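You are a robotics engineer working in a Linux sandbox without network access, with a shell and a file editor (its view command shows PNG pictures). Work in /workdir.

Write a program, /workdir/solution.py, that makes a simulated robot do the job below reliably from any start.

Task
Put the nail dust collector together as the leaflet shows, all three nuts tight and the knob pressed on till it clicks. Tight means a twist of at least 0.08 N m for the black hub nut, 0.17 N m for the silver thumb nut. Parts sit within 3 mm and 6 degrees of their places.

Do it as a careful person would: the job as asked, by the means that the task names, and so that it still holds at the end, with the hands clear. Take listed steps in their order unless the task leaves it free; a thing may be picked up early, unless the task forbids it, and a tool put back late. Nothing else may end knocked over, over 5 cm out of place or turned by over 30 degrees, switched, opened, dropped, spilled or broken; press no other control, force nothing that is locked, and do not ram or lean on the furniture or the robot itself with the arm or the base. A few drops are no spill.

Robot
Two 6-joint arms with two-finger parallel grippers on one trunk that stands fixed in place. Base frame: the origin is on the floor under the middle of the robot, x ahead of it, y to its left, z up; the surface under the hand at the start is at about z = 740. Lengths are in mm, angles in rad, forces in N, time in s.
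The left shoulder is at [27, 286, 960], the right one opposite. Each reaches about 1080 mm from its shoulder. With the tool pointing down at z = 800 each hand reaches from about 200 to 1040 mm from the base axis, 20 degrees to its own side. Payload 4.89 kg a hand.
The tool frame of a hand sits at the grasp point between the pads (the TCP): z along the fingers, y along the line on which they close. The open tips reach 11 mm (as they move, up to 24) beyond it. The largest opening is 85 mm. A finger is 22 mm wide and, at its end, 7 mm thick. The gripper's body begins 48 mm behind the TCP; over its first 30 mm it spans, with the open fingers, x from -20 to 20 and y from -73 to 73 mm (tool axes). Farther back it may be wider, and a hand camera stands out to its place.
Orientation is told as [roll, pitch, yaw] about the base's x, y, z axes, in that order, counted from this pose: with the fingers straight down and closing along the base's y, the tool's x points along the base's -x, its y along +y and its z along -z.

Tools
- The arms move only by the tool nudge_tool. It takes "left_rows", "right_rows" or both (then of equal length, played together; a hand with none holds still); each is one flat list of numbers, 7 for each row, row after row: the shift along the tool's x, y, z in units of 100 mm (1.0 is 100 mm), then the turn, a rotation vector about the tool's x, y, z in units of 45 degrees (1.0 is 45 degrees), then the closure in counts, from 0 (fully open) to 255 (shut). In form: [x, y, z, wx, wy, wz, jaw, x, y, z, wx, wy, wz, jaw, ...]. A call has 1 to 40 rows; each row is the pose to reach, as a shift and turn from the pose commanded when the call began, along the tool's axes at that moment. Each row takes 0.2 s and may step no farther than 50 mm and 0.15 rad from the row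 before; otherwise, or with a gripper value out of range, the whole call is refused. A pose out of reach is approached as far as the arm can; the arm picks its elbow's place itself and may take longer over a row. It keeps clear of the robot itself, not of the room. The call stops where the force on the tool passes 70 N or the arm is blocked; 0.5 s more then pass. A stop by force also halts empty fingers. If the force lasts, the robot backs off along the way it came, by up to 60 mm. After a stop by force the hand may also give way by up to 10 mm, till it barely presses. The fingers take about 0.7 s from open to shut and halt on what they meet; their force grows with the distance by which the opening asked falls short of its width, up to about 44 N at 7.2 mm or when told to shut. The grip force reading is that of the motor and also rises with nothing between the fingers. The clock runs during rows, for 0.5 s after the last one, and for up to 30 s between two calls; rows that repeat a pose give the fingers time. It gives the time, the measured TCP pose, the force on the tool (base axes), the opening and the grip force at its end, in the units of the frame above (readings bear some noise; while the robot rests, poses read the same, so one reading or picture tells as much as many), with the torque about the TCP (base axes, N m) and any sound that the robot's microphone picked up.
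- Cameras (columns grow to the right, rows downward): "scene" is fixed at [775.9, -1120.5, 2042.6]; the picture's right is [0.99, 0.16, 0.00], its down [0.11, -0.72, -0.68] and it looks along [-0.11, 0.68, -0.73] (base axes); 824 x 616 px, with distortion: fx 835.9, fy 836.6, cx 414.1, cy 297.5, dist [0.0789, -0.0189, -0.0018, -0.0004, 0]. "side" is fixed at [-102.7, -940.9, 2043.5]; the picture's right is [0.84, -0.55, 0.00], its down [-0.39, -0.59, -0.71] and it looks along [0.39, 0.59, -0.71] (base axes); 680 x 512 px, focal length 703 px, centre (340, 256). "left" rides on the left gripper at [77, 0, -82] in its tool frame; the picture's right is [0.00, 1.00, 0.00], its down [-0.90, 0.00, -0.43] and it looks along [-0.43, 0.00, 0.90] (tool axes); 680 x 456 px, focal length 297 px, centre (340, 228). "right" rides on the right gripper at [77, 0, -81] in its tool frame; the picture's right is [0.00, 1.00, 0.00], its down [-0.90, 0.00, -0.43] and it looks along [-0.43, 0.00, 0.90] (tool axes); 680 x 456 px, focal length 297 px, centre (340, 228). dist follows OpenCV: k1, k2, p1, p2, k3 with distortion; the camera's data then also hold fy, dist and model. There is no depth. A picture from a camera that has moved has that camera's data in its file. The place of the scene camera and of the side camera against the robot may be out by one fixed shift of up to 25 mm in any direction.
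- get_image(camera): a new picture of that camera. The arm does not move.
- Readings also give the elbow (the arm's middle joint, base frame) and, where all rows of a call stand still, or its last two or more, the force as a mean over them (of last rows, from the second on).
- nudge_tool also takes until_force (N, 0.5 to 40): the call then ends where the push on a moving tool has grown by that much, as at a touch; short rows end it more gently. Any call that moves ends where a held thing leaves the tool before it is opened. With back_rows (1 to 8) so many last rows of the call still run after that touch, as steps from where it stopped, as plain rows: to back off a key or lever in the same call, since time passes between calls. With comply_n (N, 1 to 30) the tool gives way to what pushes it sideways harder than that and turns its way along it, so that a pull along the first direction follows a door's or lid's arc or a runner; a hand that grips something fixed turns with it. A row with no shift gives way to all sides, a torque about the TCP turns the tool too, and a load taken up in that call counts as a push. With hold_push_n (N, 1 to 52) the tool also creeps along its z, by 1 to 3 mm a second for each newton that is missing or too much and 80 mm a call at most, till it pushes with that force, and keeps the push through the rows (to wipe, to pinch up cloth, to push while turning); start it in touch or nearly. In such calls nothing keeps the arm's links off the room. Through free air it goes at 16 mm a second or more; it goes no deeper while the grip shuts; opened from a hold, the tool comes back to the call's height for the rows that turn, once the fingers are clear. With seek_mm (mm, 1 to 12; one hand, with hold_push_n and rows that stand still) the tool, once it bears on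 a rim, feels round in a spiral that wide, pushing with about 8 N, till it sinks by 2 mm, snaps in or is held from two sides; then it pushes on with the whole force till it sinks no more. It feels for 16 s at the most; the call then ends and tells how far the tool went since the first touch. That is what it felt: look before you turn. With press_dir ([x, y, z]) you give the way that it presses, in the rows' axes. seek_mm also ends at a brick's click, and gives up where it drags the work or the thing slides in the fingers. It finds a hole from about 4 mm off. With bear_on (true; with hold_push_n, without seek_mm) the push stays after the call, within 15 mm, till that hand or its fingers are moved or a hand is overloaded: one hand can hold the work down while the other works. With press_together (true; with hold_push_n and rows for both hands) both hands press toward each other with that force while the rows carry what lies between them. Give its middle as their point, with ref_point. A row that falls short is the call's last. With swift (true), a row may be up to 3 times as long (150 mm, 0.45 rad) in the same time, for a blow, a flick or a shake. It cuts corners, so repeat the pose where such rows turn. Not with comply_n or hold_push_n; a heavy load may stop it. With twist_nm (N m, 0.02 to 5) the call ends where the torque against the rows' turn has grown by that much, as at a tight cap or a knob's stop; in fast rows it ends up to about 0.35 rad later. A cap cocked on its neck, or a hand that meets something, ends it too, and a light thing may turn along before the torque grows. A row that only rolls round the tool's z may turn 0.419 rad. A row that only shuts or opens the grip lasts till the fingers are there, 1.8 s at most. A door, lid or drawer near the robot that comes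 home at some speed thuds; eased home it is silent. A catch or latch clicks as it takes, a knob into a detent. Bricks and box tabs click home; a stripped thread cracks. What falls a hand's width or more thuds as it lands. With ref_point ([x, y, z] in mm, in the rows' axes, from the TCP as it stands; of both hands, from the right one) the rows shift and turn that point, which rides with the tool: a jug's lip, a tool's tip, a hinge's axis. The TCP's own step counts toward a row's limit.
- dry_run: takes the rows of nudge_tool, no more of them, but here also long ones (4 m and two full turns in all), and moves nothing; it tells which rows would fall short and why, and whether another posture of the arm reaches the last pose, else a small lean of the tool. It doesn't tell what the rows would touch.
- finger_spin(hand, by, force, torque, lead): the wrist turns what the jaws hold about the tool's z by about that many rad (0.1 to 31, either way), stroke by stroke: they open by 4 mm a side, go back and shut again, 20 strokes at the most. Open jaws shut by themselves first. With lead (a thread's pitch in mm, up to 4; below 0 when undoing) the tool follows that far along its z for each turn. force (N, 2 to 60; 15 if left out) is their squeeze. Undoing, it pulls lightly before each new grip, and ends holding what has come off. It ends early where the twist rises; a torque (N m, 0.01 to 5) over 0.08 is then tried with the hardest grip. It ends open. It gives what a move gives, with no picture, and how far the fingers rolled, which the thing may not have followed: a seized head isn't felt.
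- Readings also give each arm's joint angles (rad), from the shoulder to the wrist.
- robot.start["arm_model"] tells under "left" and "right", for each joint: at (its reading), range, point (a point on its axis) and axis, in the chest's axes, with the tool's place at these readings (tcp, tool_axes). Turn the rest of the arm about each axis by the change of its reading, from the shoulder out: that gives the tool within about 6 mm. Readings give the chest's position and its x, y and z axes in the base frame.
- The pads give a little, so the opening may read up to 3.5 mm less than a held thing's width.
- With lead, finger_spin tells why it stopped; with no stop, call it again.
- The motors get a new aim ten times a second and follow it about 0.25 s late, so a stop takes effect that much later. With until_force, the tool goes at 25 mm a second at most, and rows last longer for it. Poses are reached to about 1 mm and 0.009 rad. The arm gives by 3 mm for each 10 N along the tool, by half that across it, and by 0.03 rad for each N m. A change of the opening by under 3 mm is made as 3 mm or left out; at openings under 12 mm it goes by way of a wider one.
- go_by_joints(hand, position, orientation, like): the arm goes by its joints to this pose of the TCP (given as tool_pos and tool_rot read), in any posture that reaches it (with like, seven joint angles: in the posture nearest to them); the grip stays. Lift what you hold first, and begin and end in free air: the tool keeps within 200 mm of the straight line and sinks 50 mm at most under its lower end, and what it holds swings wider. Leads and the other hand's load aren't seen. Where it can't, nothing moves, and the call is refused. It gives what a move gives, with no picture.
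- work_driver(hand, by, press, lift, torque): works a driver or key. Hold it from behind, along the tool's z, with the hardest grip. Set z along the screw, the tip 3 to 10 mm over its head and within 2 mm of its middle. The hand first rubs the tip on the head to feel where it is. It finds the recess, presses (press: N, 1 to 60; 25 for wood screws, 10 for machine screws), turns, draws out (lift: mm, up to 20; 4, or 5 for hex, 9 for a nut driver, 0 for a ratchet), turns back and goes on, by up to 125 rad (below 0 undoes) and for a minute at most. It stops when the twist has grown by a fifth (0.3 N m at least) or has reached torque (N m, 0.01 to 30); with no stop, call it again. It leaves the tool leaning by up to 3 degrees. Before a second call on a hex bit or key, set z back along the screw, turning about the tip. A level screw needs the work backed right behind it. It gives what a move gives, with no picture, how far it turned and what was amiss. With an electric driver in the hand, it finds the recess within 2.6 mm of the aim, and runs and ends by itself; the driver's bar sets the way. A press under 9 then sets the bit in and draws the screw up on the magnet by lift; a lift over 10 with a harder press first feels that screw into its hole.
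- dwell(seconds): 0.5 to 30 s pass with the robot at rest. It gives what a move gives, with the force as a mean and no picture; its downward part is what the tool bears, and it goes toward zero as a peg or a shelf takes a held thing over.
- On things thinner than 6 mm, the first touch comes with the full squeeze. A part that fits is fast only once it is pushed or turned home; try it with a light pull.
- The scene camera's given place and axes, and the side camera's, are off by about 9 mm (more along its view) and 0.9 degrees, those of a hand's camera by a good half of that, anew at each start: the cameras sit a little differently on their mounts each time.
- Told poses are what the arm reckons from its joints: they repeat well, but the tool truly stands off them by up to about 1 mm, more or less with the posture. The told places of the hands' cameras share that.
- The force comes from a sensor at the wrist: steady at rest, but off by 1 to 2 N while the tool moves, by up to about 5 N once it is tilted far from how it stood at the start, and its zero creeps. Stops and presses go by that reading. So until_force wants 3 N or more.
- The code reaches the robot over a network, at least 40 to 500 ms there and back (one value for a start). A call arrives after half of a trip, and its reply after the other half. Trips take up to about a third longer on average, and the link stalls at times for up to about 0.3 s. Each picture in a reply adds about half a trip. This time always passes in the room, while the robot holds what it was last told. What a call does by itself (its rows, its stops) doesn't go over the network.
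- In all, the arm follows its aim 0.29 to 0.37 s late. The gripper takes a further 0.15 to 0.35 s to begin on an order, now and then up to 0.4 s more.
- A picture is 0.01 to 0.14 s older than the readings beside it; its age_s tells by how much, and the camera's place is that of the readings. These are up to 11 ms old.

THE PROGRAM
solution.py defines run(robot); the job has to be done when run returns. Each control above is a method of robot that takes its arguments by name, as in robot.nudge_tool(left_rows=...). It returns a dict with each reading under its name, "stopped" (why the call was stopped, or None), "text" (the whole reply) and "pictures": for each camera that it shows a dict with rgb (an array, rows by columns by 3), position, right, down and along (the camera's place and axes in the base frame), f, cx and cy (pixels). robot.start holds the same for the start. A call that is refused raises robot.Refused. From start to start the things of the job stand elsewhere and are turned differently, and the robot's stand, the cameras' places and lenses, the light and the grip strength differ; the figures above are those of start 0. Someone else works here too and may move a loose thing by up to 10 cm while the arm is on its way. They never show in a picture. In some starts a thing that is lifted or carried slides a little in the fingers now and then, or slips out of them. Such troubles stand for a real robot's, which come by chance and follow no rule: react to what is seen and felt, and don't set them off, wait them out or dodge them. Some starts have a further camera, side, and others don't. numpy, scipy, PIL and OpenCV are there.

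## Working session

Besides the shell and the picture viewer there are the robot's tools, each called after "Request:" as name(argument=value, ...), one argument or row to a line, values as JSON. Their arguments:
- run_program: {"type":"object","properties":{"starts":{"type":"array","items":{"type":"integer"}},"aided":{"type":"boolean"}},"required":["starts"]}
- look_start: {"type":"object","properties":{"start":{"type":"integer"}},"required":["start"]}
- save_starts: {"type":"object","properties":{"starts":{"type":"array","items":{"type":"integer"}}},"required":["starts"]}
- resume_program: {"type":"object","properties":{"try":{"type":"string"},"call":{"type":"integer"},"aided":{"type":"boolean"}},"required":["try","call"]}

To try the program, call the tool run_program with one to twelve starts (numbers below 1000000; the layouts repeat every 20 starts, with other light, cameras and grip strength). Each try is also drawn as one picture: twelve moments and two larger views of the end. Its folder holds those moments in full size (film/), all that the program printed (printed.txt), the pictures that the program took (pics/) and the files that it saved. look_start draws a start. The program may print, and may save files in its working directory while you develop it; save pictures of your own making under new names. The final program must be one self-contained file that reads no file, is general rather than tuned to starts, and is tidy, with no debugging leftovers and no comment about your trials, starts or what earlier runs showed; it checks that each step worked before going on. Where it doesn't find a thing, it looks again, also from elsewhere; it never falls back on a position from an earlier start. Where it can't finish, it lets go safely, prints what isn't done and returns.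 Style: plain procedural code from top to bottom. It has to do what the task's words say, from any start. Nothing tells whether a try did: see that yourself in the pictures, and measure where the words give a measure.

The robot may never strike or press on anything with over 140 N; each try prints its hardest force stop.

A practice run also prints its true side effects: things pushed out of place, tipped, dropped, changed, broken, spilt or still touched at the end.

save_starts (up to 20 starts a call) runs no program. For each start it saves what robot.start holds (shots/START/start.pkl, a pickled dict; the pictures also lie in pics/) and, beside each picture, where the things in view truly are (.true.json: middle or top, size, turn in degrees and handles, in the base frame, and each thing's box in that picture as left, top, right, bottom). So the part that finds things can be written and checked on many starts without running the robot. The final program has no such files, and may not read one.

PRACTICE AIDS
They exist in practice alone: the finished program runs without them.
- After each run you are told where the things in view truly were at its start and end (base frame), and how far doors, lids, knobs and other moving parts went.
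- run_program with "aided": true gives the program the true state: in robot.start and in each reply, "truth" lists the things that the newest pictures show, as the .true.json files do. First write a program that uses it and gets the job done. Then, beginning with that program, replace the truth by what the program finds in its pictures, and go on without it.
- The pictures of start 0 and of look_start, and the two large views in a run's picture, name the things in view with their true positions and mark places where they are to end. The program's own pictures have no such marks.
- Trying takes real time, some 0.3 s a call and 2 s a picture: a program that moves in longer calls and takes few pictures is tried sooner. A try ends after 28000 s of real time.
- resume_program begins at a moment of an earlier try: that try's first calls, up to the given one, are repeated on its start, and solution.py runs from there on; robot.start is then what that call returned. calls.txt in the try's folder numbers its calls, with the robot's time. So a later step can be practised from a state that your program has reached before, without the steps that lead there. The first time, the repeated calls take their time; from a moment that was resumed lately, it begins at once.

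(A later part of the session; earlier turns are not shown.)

View /workdir/dev/sc0.png

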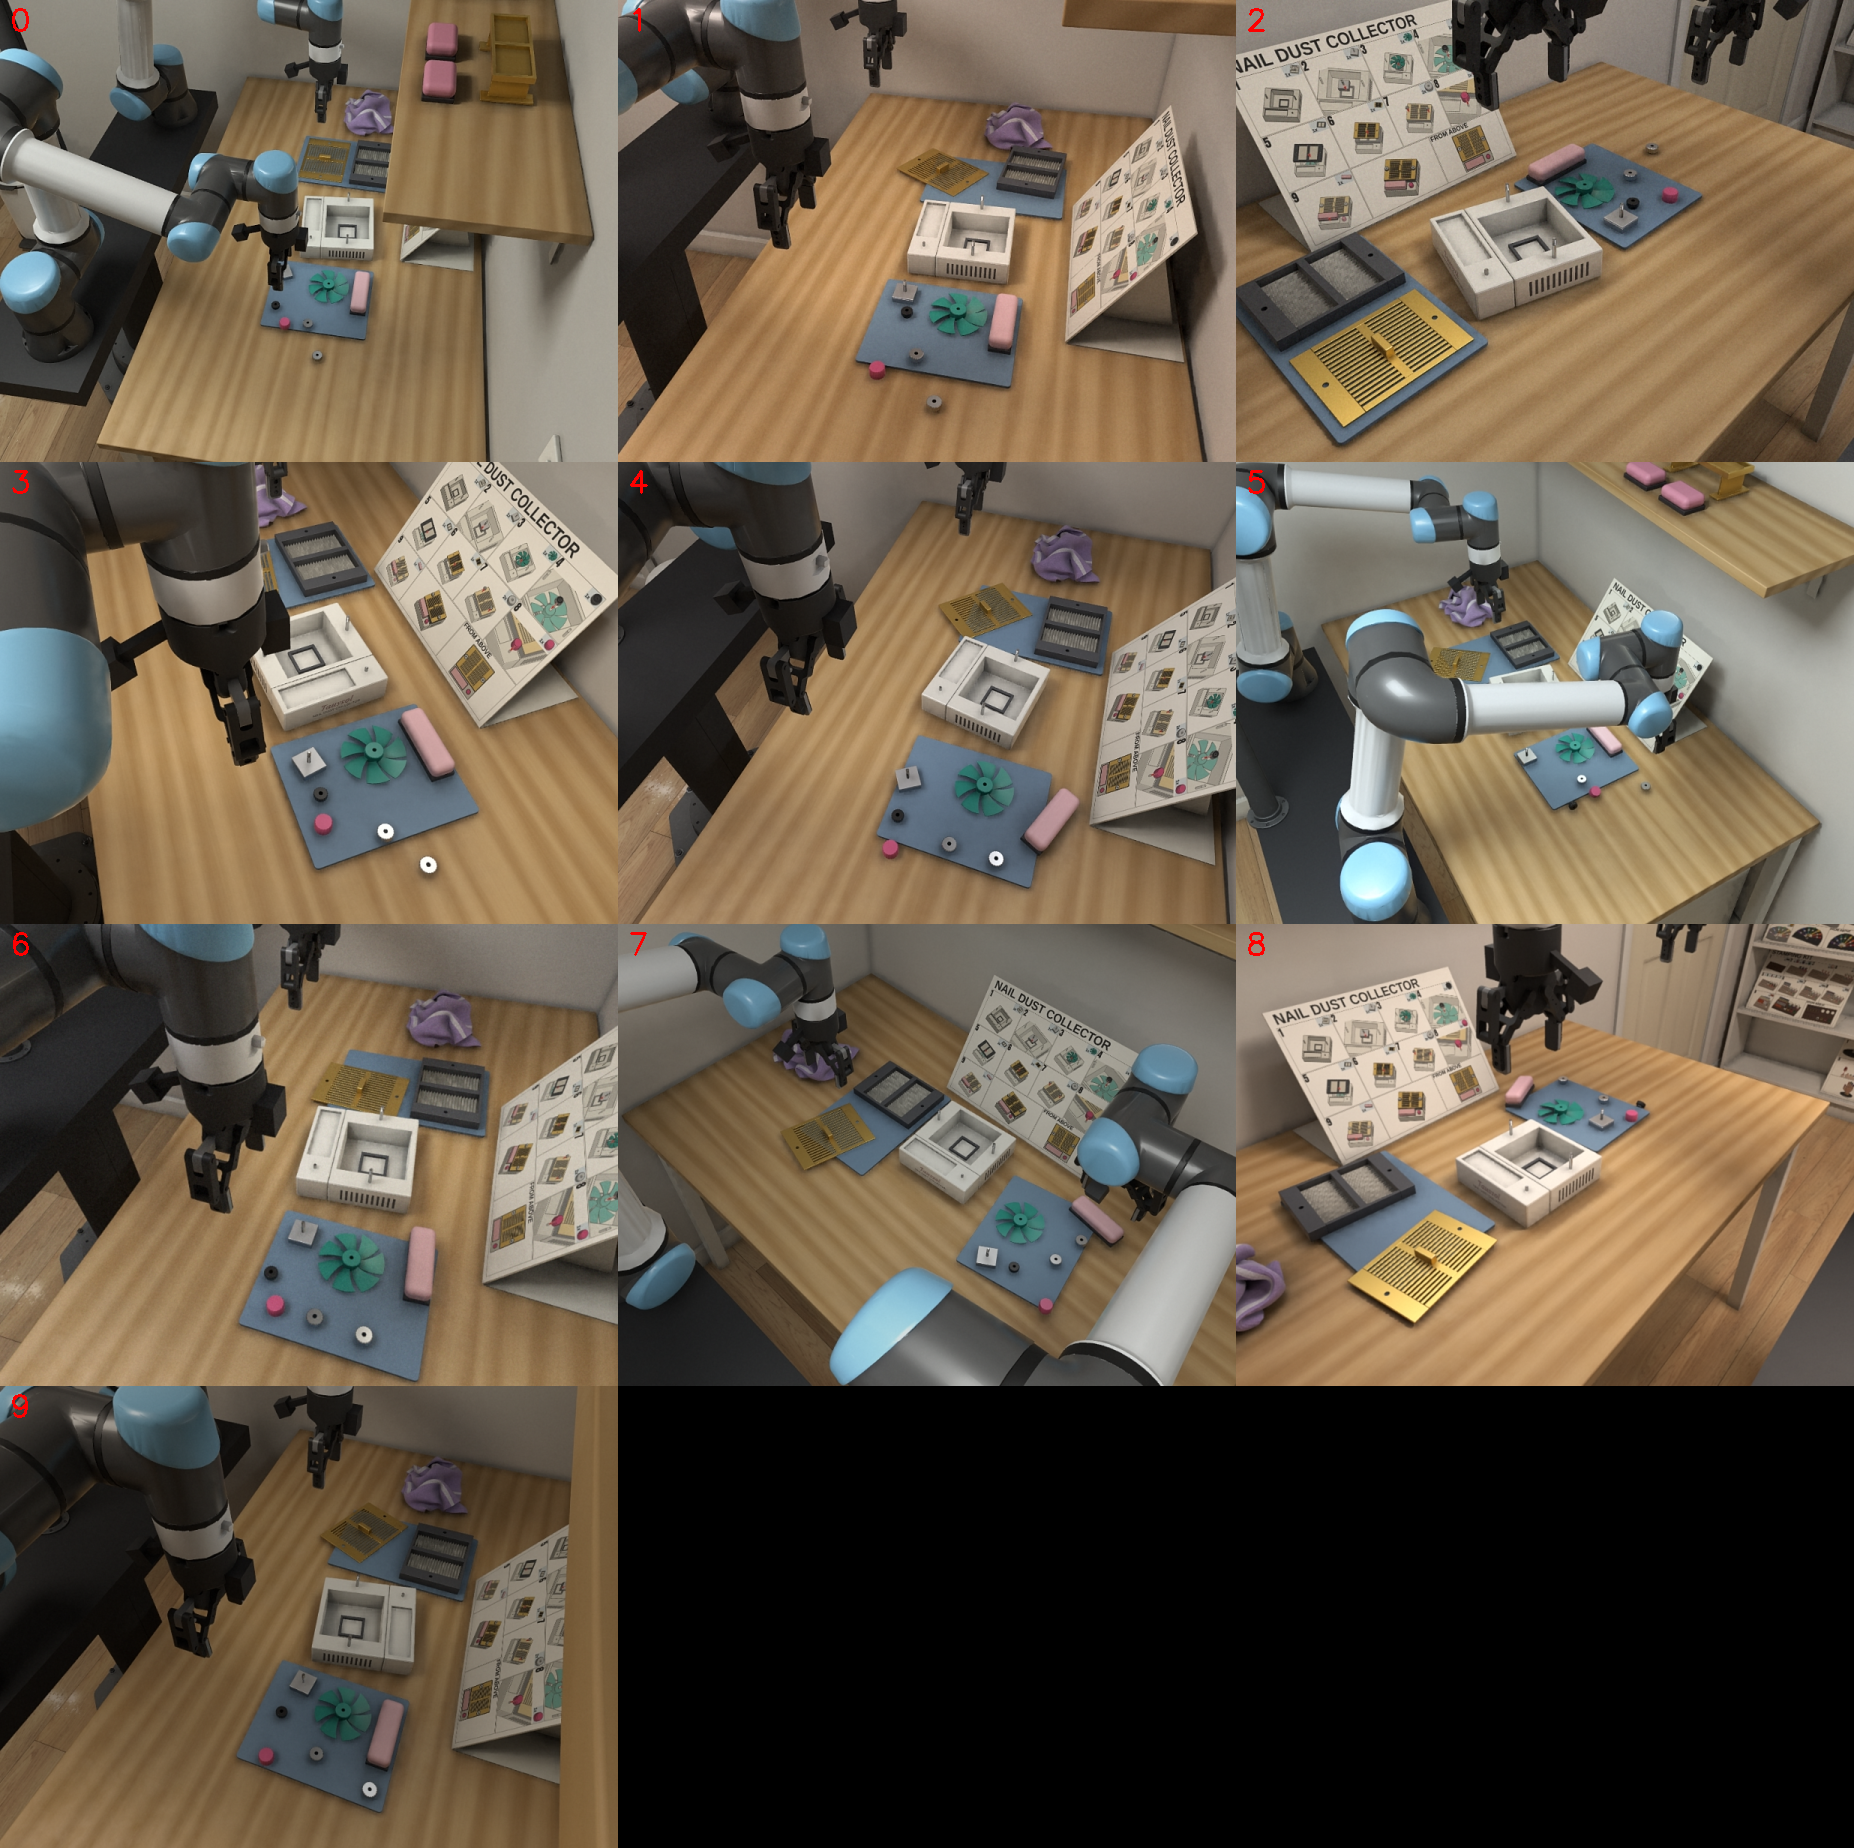

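```bash
cd /workdir; cat > dev/lib0.py <<'E'
import numpy as np, cv2, pickle, time
from scipy.spatial.transform import Rotation as Rot
R0=np.diag([-1.,1.,-1.])
class S: pass
def rotm(rpy): return Rot.from_euler('xyz',rpy).as_matrix()@R0
def down(yaw,pitch=0,roll=0): return rotm([roll,pitch,yaw])
def pose(h): return np.array(S.r[h+'_tool_pos'],float), rotm(S.r[h+'_tool_rot'])
def init(robot):
    S.robot=robot; S.r=robot.start; S.jaw={'left':0,'right':0}; S.n=0
def call(name,**k):
    S.r=getattr(S.robot,name)(**k); return S.r
def move(h,p,R=None,jaw=None,step=40,astep=0.14,hold=0,**k):
    p0,Ra=pose(h)
    if R is None: R=Ra
    if jaw is not None: S.jaw[h]=jaw
    d=Ra.T@(np.array(p,float)-p0); w=Rot.from_matrix(Ra.T@R).as_rotvec()
    n=int(max(1,np.ceil(np.linalg.norm(d)/step),np.ceil(np.linalg.norm(w)/astep)))
    rows=[]
    for i in list(range(1,n+1))+[n]*hold:
        rows+=list(d*i/n/100)+list(w*i/n/(np.pi/4))+[S.jaw[h]]
    return call('nudge_tool',**{h+'_rows':[float(x) for x in rows]},**k)
def snap(h,name):
    r=S.robot.get_image(camera=h); p=r['pictures'][h]
    pickle.dump({'pic':p,'truth':r.get('truth'),'r':{k:v for k,v in S.r.items() if k not in('pictures','truth')}},open(name+'.pkl','wb'))
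    cv2.imwrite(name+'.png',p['rgb'][:,:,::-1]); return p
CAM=np.array([77.,0,-82]); CAL=np.array([-0.431,0,0.902])
def look(h,target,dist,yaw=0,pitch=0):
    R=down(yaw,pitch); p=np.array(target,float)-R@CAL*dist-R@CAM
    return move(h,p,R)
E
cat dev/lib0.py > solution.py; cat >> solution.py <<'E'
def run(robot):
    init(robot)
    print([a for a in dir(robot) if not a.startswith('__')])
    t=time.time()
    r=move('left',[600,179,1000],down(0,-0.5)); print(time.time()-t); print(r['text']); print(r.keys(), r['pictures'].keys())
    r=robot.get_image(camera='left'); print(r['text'],r.keys())
    for i,(y,z,x) in enumerate([(179,873,915),(280,920,950),(179,920,950),(80,920,950),(280,820,885),(179,820,885),(80,820,885)]):
        r=look('left',[x,y,z],(260 if i==0 else 185),0,-0.35); print(r['left_tool_pos'],r['left_tool_rot'],r['stopped'])
        snap('left',f'leaf{i}')
    move('left',[650,179,1000],down(0,0))
    for i,(t,d,yaw) in enumerate([([646,42,790],230,0),([646,42,790],190,1.57),([566,333,760],200,0),([722,328,760],200,0),([722,328,760],200,-1.57)]):
        r=look('left',t,d,yaw,0.3); print(r['left_tool_pos'],r['left_tool_rot'],r['stopped'])
        snap('left',f'l{i}')
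    move('left',[550,350,1000],down(0,0))
    for i,(t,d,yaw,pi) in enumerate([([527,-129,770],150,0,0),([650,-150,760],150,0,0),([733,-165,770],160,0,0),([560,-260,755],150,0,0),([640,-310,755],150,0,0),([560,-260,755],160,0,-0.6),([527,-129,770],160,0,-0.6),([650,-150,760],160,0,-0.6),([733,-165,770],160,0,-0.5)]):
        r=look('right',t,d,yaw,pi); print(r['right_tool_pos'],r['right_tool_rot'],r['stopped'])
        snap('right',f'r{i}')
E
```

```text
(no output)
```

Request:
run_program(
  starts=[0],
  aided=true,
)

```text
start 0: the program ran to its end; ended at 69 s after 46 calls; force stops 0; side effects: none; picture: runs/002_start0/film.png
truly, at the start (base frame, mm): collector housing middle [646.0, 42.0, 784.0], turned -84.0 degrees; fan motor middle [527.0, -129.0, 768.0], turned -153.0 degrees; fan wheel middle [650.0, -150.0, 756.0], turned -90.0 degrees; pleated filter middle [722.0, 328.0, 758.0], turned -92.0 degrees; grille middle [566.0, 333.0, 757.0], turned -92.0 degrees; wrist pad middle [733.0, -165.0, 764.0], turned -90.0 degrees; black hub nut middle [528.0, -233.0, 754.0], turned 29.0 degrees; silver thumb nut middle [617.0, -274.0, 755.0], turned 148.0 degrees; silver thumb nut middle [653.0, -354.0, 747.0], turned 109.0 degrees; speed knob middle [561.0, -282.0, 756.0], turned -86.0 degrees; parts board middle [630.0, -185.0, 744.0], turned -90.0 degrees; parts board middle [644.0, 331.0, 744.0], turned -92.0 degrees; dust collector leaflet middle [924.0, 179.0, 873.0], turned -91.0 degrees
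truly, at the end (base frame, mm): collector housing middle [646.0, 42.0, 784.0], turned -84.0 degrees; fan motor middle [527.0, -129.0, 768.0], turned -153.0 degrees; fan wheel middle [650.0, -150.0, 756.0], turned -90.0 degrees; pleated filter middle [722.0, 328.0, 758.0], turned -92.0 degrees; grille middle [566.0, 333.0, 757.0], turned -92.0 degrees; wrist pad middle [733.0, -165.0, 764.0], turned -90.0 degrees; black hub nut middle [528.0, -233.0, 754.0], turned 29.0 degrees; silver thumb nut middle [617.0, -274.0, 755.0], turned 148.0 degrees; silver thumb nut middle [653.0, -354.0, 747.0], turned 109.0 degrees; speed knob middle [561.0, -282.0, 756.0], turned -86.0 degrees; parts board middle [630.0, -185.0, 744.0], turned -90.0 degrees; parts board middle [644.0, 331.0, 744.0], turned -92.0 degrees; purple towel middle [668.0, 564.0, 763.0], its own corners [[590.0, 628.0, 743.0], [662.0, 511.0, 742.0], [779.0, 507.0, 743.0], [634.0, 646.0, 751.0]], 25% lying open; dust collector leaflet middle [924.0, 179.0, 873.0], turned -91.0 degrees
['Refused', '_answer', '_n', 'start']
10.248356342315674
clock: 1.9
left_tool_pos: [600.0, 179.6, 1000.0]
left_tool_rot: [-0.003, -0.498, 0.0]
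left_ft_force: [0.5, 0.8, 1.3]
left_wrist_torque: [-0.04, 0.13, 0.0]
left_finger_gap: 85.3
left_finger_force: 0.1
left_joint angles: [0.236, 0.126, 0.0, 2.028, 2.641, 1.681, 0.209]
left_elbow: [109.9, 401.0, 1381.9]
right_tool_pos: [574.4, -322.3, 1024.4]
right_tool_rot: [0.0, 0.0, 0.0]
right_ft_force: [0.1, 0.0, 0.0]
right_wrist_torque: [-0.01, 0.0, 0.0]
right_finger_gap: 85.3
right_finger_force: 0.0
right_joint angles: [-0.072, 0.075, 0.0, 1.799, 1.874, 1.571, -0.072]
right_elbow: [91.9, -415.0, 1384.0]
left joints allow a turn about the tool's z of: [3.142, -2.793]
chest position: [0.1, 0.0, 960.1]
chest axes: [[1.0, 0.0001, 0.0], [-0.0001, 1.0, 0.0], [0.0, 0.0, 1.0]]
dict_keys(['stopped', 'text', 'clock', 'left_tool_pos', 'left_tool_rot', 'left_ft_force', 'left_wrist_torque', 'left_finger_gap', 'left_finger_force', 'left_joint angles', 'left_elbow', 'right_tool_pos', 'right_tool_rot', 'right_ft_force', 'right_wrist_torque', 'right_finger_gap', 'right_finger_force', 'right_joint angles', 'right_elbow', "left joints allow a turn about the tool's z of", 'chest position', 'chest axes', 'truth', 'pictures']) dict_keys([])
taken dict_keys(['stopped', 'text', 'taken', 'truth', 'pictures'])
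[829.7, 178.6, 1004.9] [0.0, -0.349, 0.002] None
[918.6, 280.5, 999.5] [-0.002, -0.351, 0.002] None
[917.5, 178.5, 998.4] [0.001, -0.351, 0.002] None
[917.8, 79.7, 998.1] [0.009, -0.349, -0.009] None
[853.6, 280.0, 897.5] [-0.004, -0.356, 0.003] None
[853.7, 179.3, 899.2] [-0.002, -0.345, 0.004] None
[852.6, 79.5, 898.9] [0.0, -0.351, -0.005] None
[661.1, 42.0, 916.1] [0.007, 0.305, 0.003] None
[646.9, 63.9, 876.9] [0.0, 0.302, 1.569] None
[586.0, 332.8, 856.2] [-0.004, 0.298, -0.003] None
[742.5, 327.4, 855.3] [0.0, 0.302, -0.002] None
[722.1, 308.1, 857.1] [-0.002, 0.302, -1.567] None
[539.3, -128.4, 822.9] [-0.002, 0.0, 0.0] None
[662.9, -150.6, 813.8] [0.0, 0.002, 0.0] None
[740.2, -165.1, 832.2] [0.0, 0.002, 0.0] None
[572.5, -260.0, 807.9] [0.003, -0.007, 0.0] None
[653.5, -310.2, 807.6] [-0.004, 0.002, 0.002] None
[531.0, -259.5, 811.2] [0.003, -0.599, -0.002] None
[498.0, -128.6, 826.2] [0.0, -0.599, -0.002] None
[622.7, -150.2, 816.0] [0.002, -0.597, -0.002] None
[709.5, -165.1, 828.6] [0.0, -0.503, -0.002] None
```

```bash
cd /workdir; ls -R runs | head -120; cat runs/002_start0/calls.txt | head -20
```

```text
runs:
002_start0

runs/002_start0:
calls.txt
film
film.png
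l0.pkl
l0.png
l1.pkl
l1.png
l2.pkl
l2.png
l3.pkl
l3.png
l4.pkl
l4.png
leaf0.pkl
leaf0.png
leaf1.pkl
leaf1.png
leaf2.pkl
leaf2.png
leaf3.pkl
leaf3.png
leaf4.pkl
leaf4.png
leaf5.pkl
leaf5.png
leaf6.pkl
leaf6.png
pics
printed.txt
r0.pkl
r0.png
r1.pkl
r1.png
r2.pkl
r2.png
r3.pkl
r3.png
r4.pkl
r4.png
r5.pkl
r5.png
r6.pkl
r6.png
r7.pkl
r7.png
r8.pkl
r8.png
solution.py

runs/002_start0/film:
00_0s.png
01_5s.png
02_10s.png
03_16s.png
04_23s.png
05_30s.png
06_45s.png
07_50s.png
08_56s.png
09_61s.png
10_66s.png
11_69s.png

runs/002_start0/pics:
000_left.json
000_left.png
000_right.json
000_right.png
000_scene.json
000_scene.png
000_side.json
000_side.png
002_left.json
002_left.png
004_left.json
004_left.png
007_left.json
007_left.png
009_left.json
009_left.png
012_left.json
012_left.png
014_left.json
014_left.png
017_left.json
017_left.png
019_left.json
019_left.png
023_left.json
023_left.png
026_left.json
026_left.png
028_left.json
028_left.png
031_left.json
031_left.png
033_left.json
033_left.png
037_right.json
037_right.png
040_right.json
040_right.png
042_right.json
042_right.png
045_right.json
045_right.png
047_right.json
047_right.png
050_right.json
050_right.png
052_right.json
052_right.png
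055_right.json
055_right.png
057_right.json
057_right.png
1 1.9 s nudge_tool
2 2.3 s get_image
3 4.8 s nudge_tool
4 5.2 s get_image
5 7.4 s nudge_tool
6 7.8 s get_image
7 9.8 s nudge_tool
8 10.2 s get_image
9 12.2 s nudge_tool
10 12.6 s get_image
11 15.2 s nudge_tool
12 15.8 s get_image
13 17.7 s nudge_tool
14 18.2 s get_image
15 20.0 s nudge_tool
16 20.4 s get_image
17 23.1 s nudge_tool
18 25.3 s nudge_tool
19 25.8 s get_image
20 29.6 s nudge_tool
```

```bash
cd /workdir; cat > dev/mont.py <<'E'
import cv2,sys,numpy as np
def mont(files,out,cols=2,scale=1.0,rot=False,crop=None):
    ims=[]
    for f in files:
        im=cv2.imread(f) if isinstance(f,str) else f
        if crop: im=im[crop[1]:crop[3],crop[0]:crop[2]]
        if rot: im=im[::-1,::-1]
        im=cv2.resize(im,None,fx=scale,fy=scale,interpolation=cv2.INTER_CUBIC if scale>1 else cv2.INTER_AREA)
        if isinstance(f,str): cv2.putText(im,f.split('/')[-1],(5,16),0,0.5,(0,0,255),1)
        ims.append(im)
    H=max(i.shape[0] for i in ims); W=max(i.shape[1] for i in ims)
    ims=[cv2.copyMakeBorder(i,0,H-i.shape[0],0,W-i.shape[1],0) for i in ims]
    while len(ims)%cols: ims.append(ims[0]*0)
    cv2.imwrite(out,np.vstack([np.hstack(ims[i:i+cols]) for i in range(0,len(ims),cols)]))
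if __name__=='__main__':
    mont(sys.argv[4:],sys.argv[1],int(sys.argv[2]),float(sys.argv[3]))
E
cd runs/002_start0; python3 -c "
import sys; sys.path.insert(0,'../../dev'); from mont import *
mont(['leaf0.png','leaf1.png','leaf3.png','leaf4.png','leaf5.png','leaf6.png'],'../../dev/m1.png',2,1.3,True,(0,0,680,400))
mont(['l0.png','l1.png','l2.png','l3.png'],'../../dev/m2.png',2,1.3)
mont([f'r{i}.png' for i in (0,1,2,3,5,6,7,8)],'../../dev/m3.png',2,1.4,False,(60,60,620,340))
"
```

```text
(no output)
```

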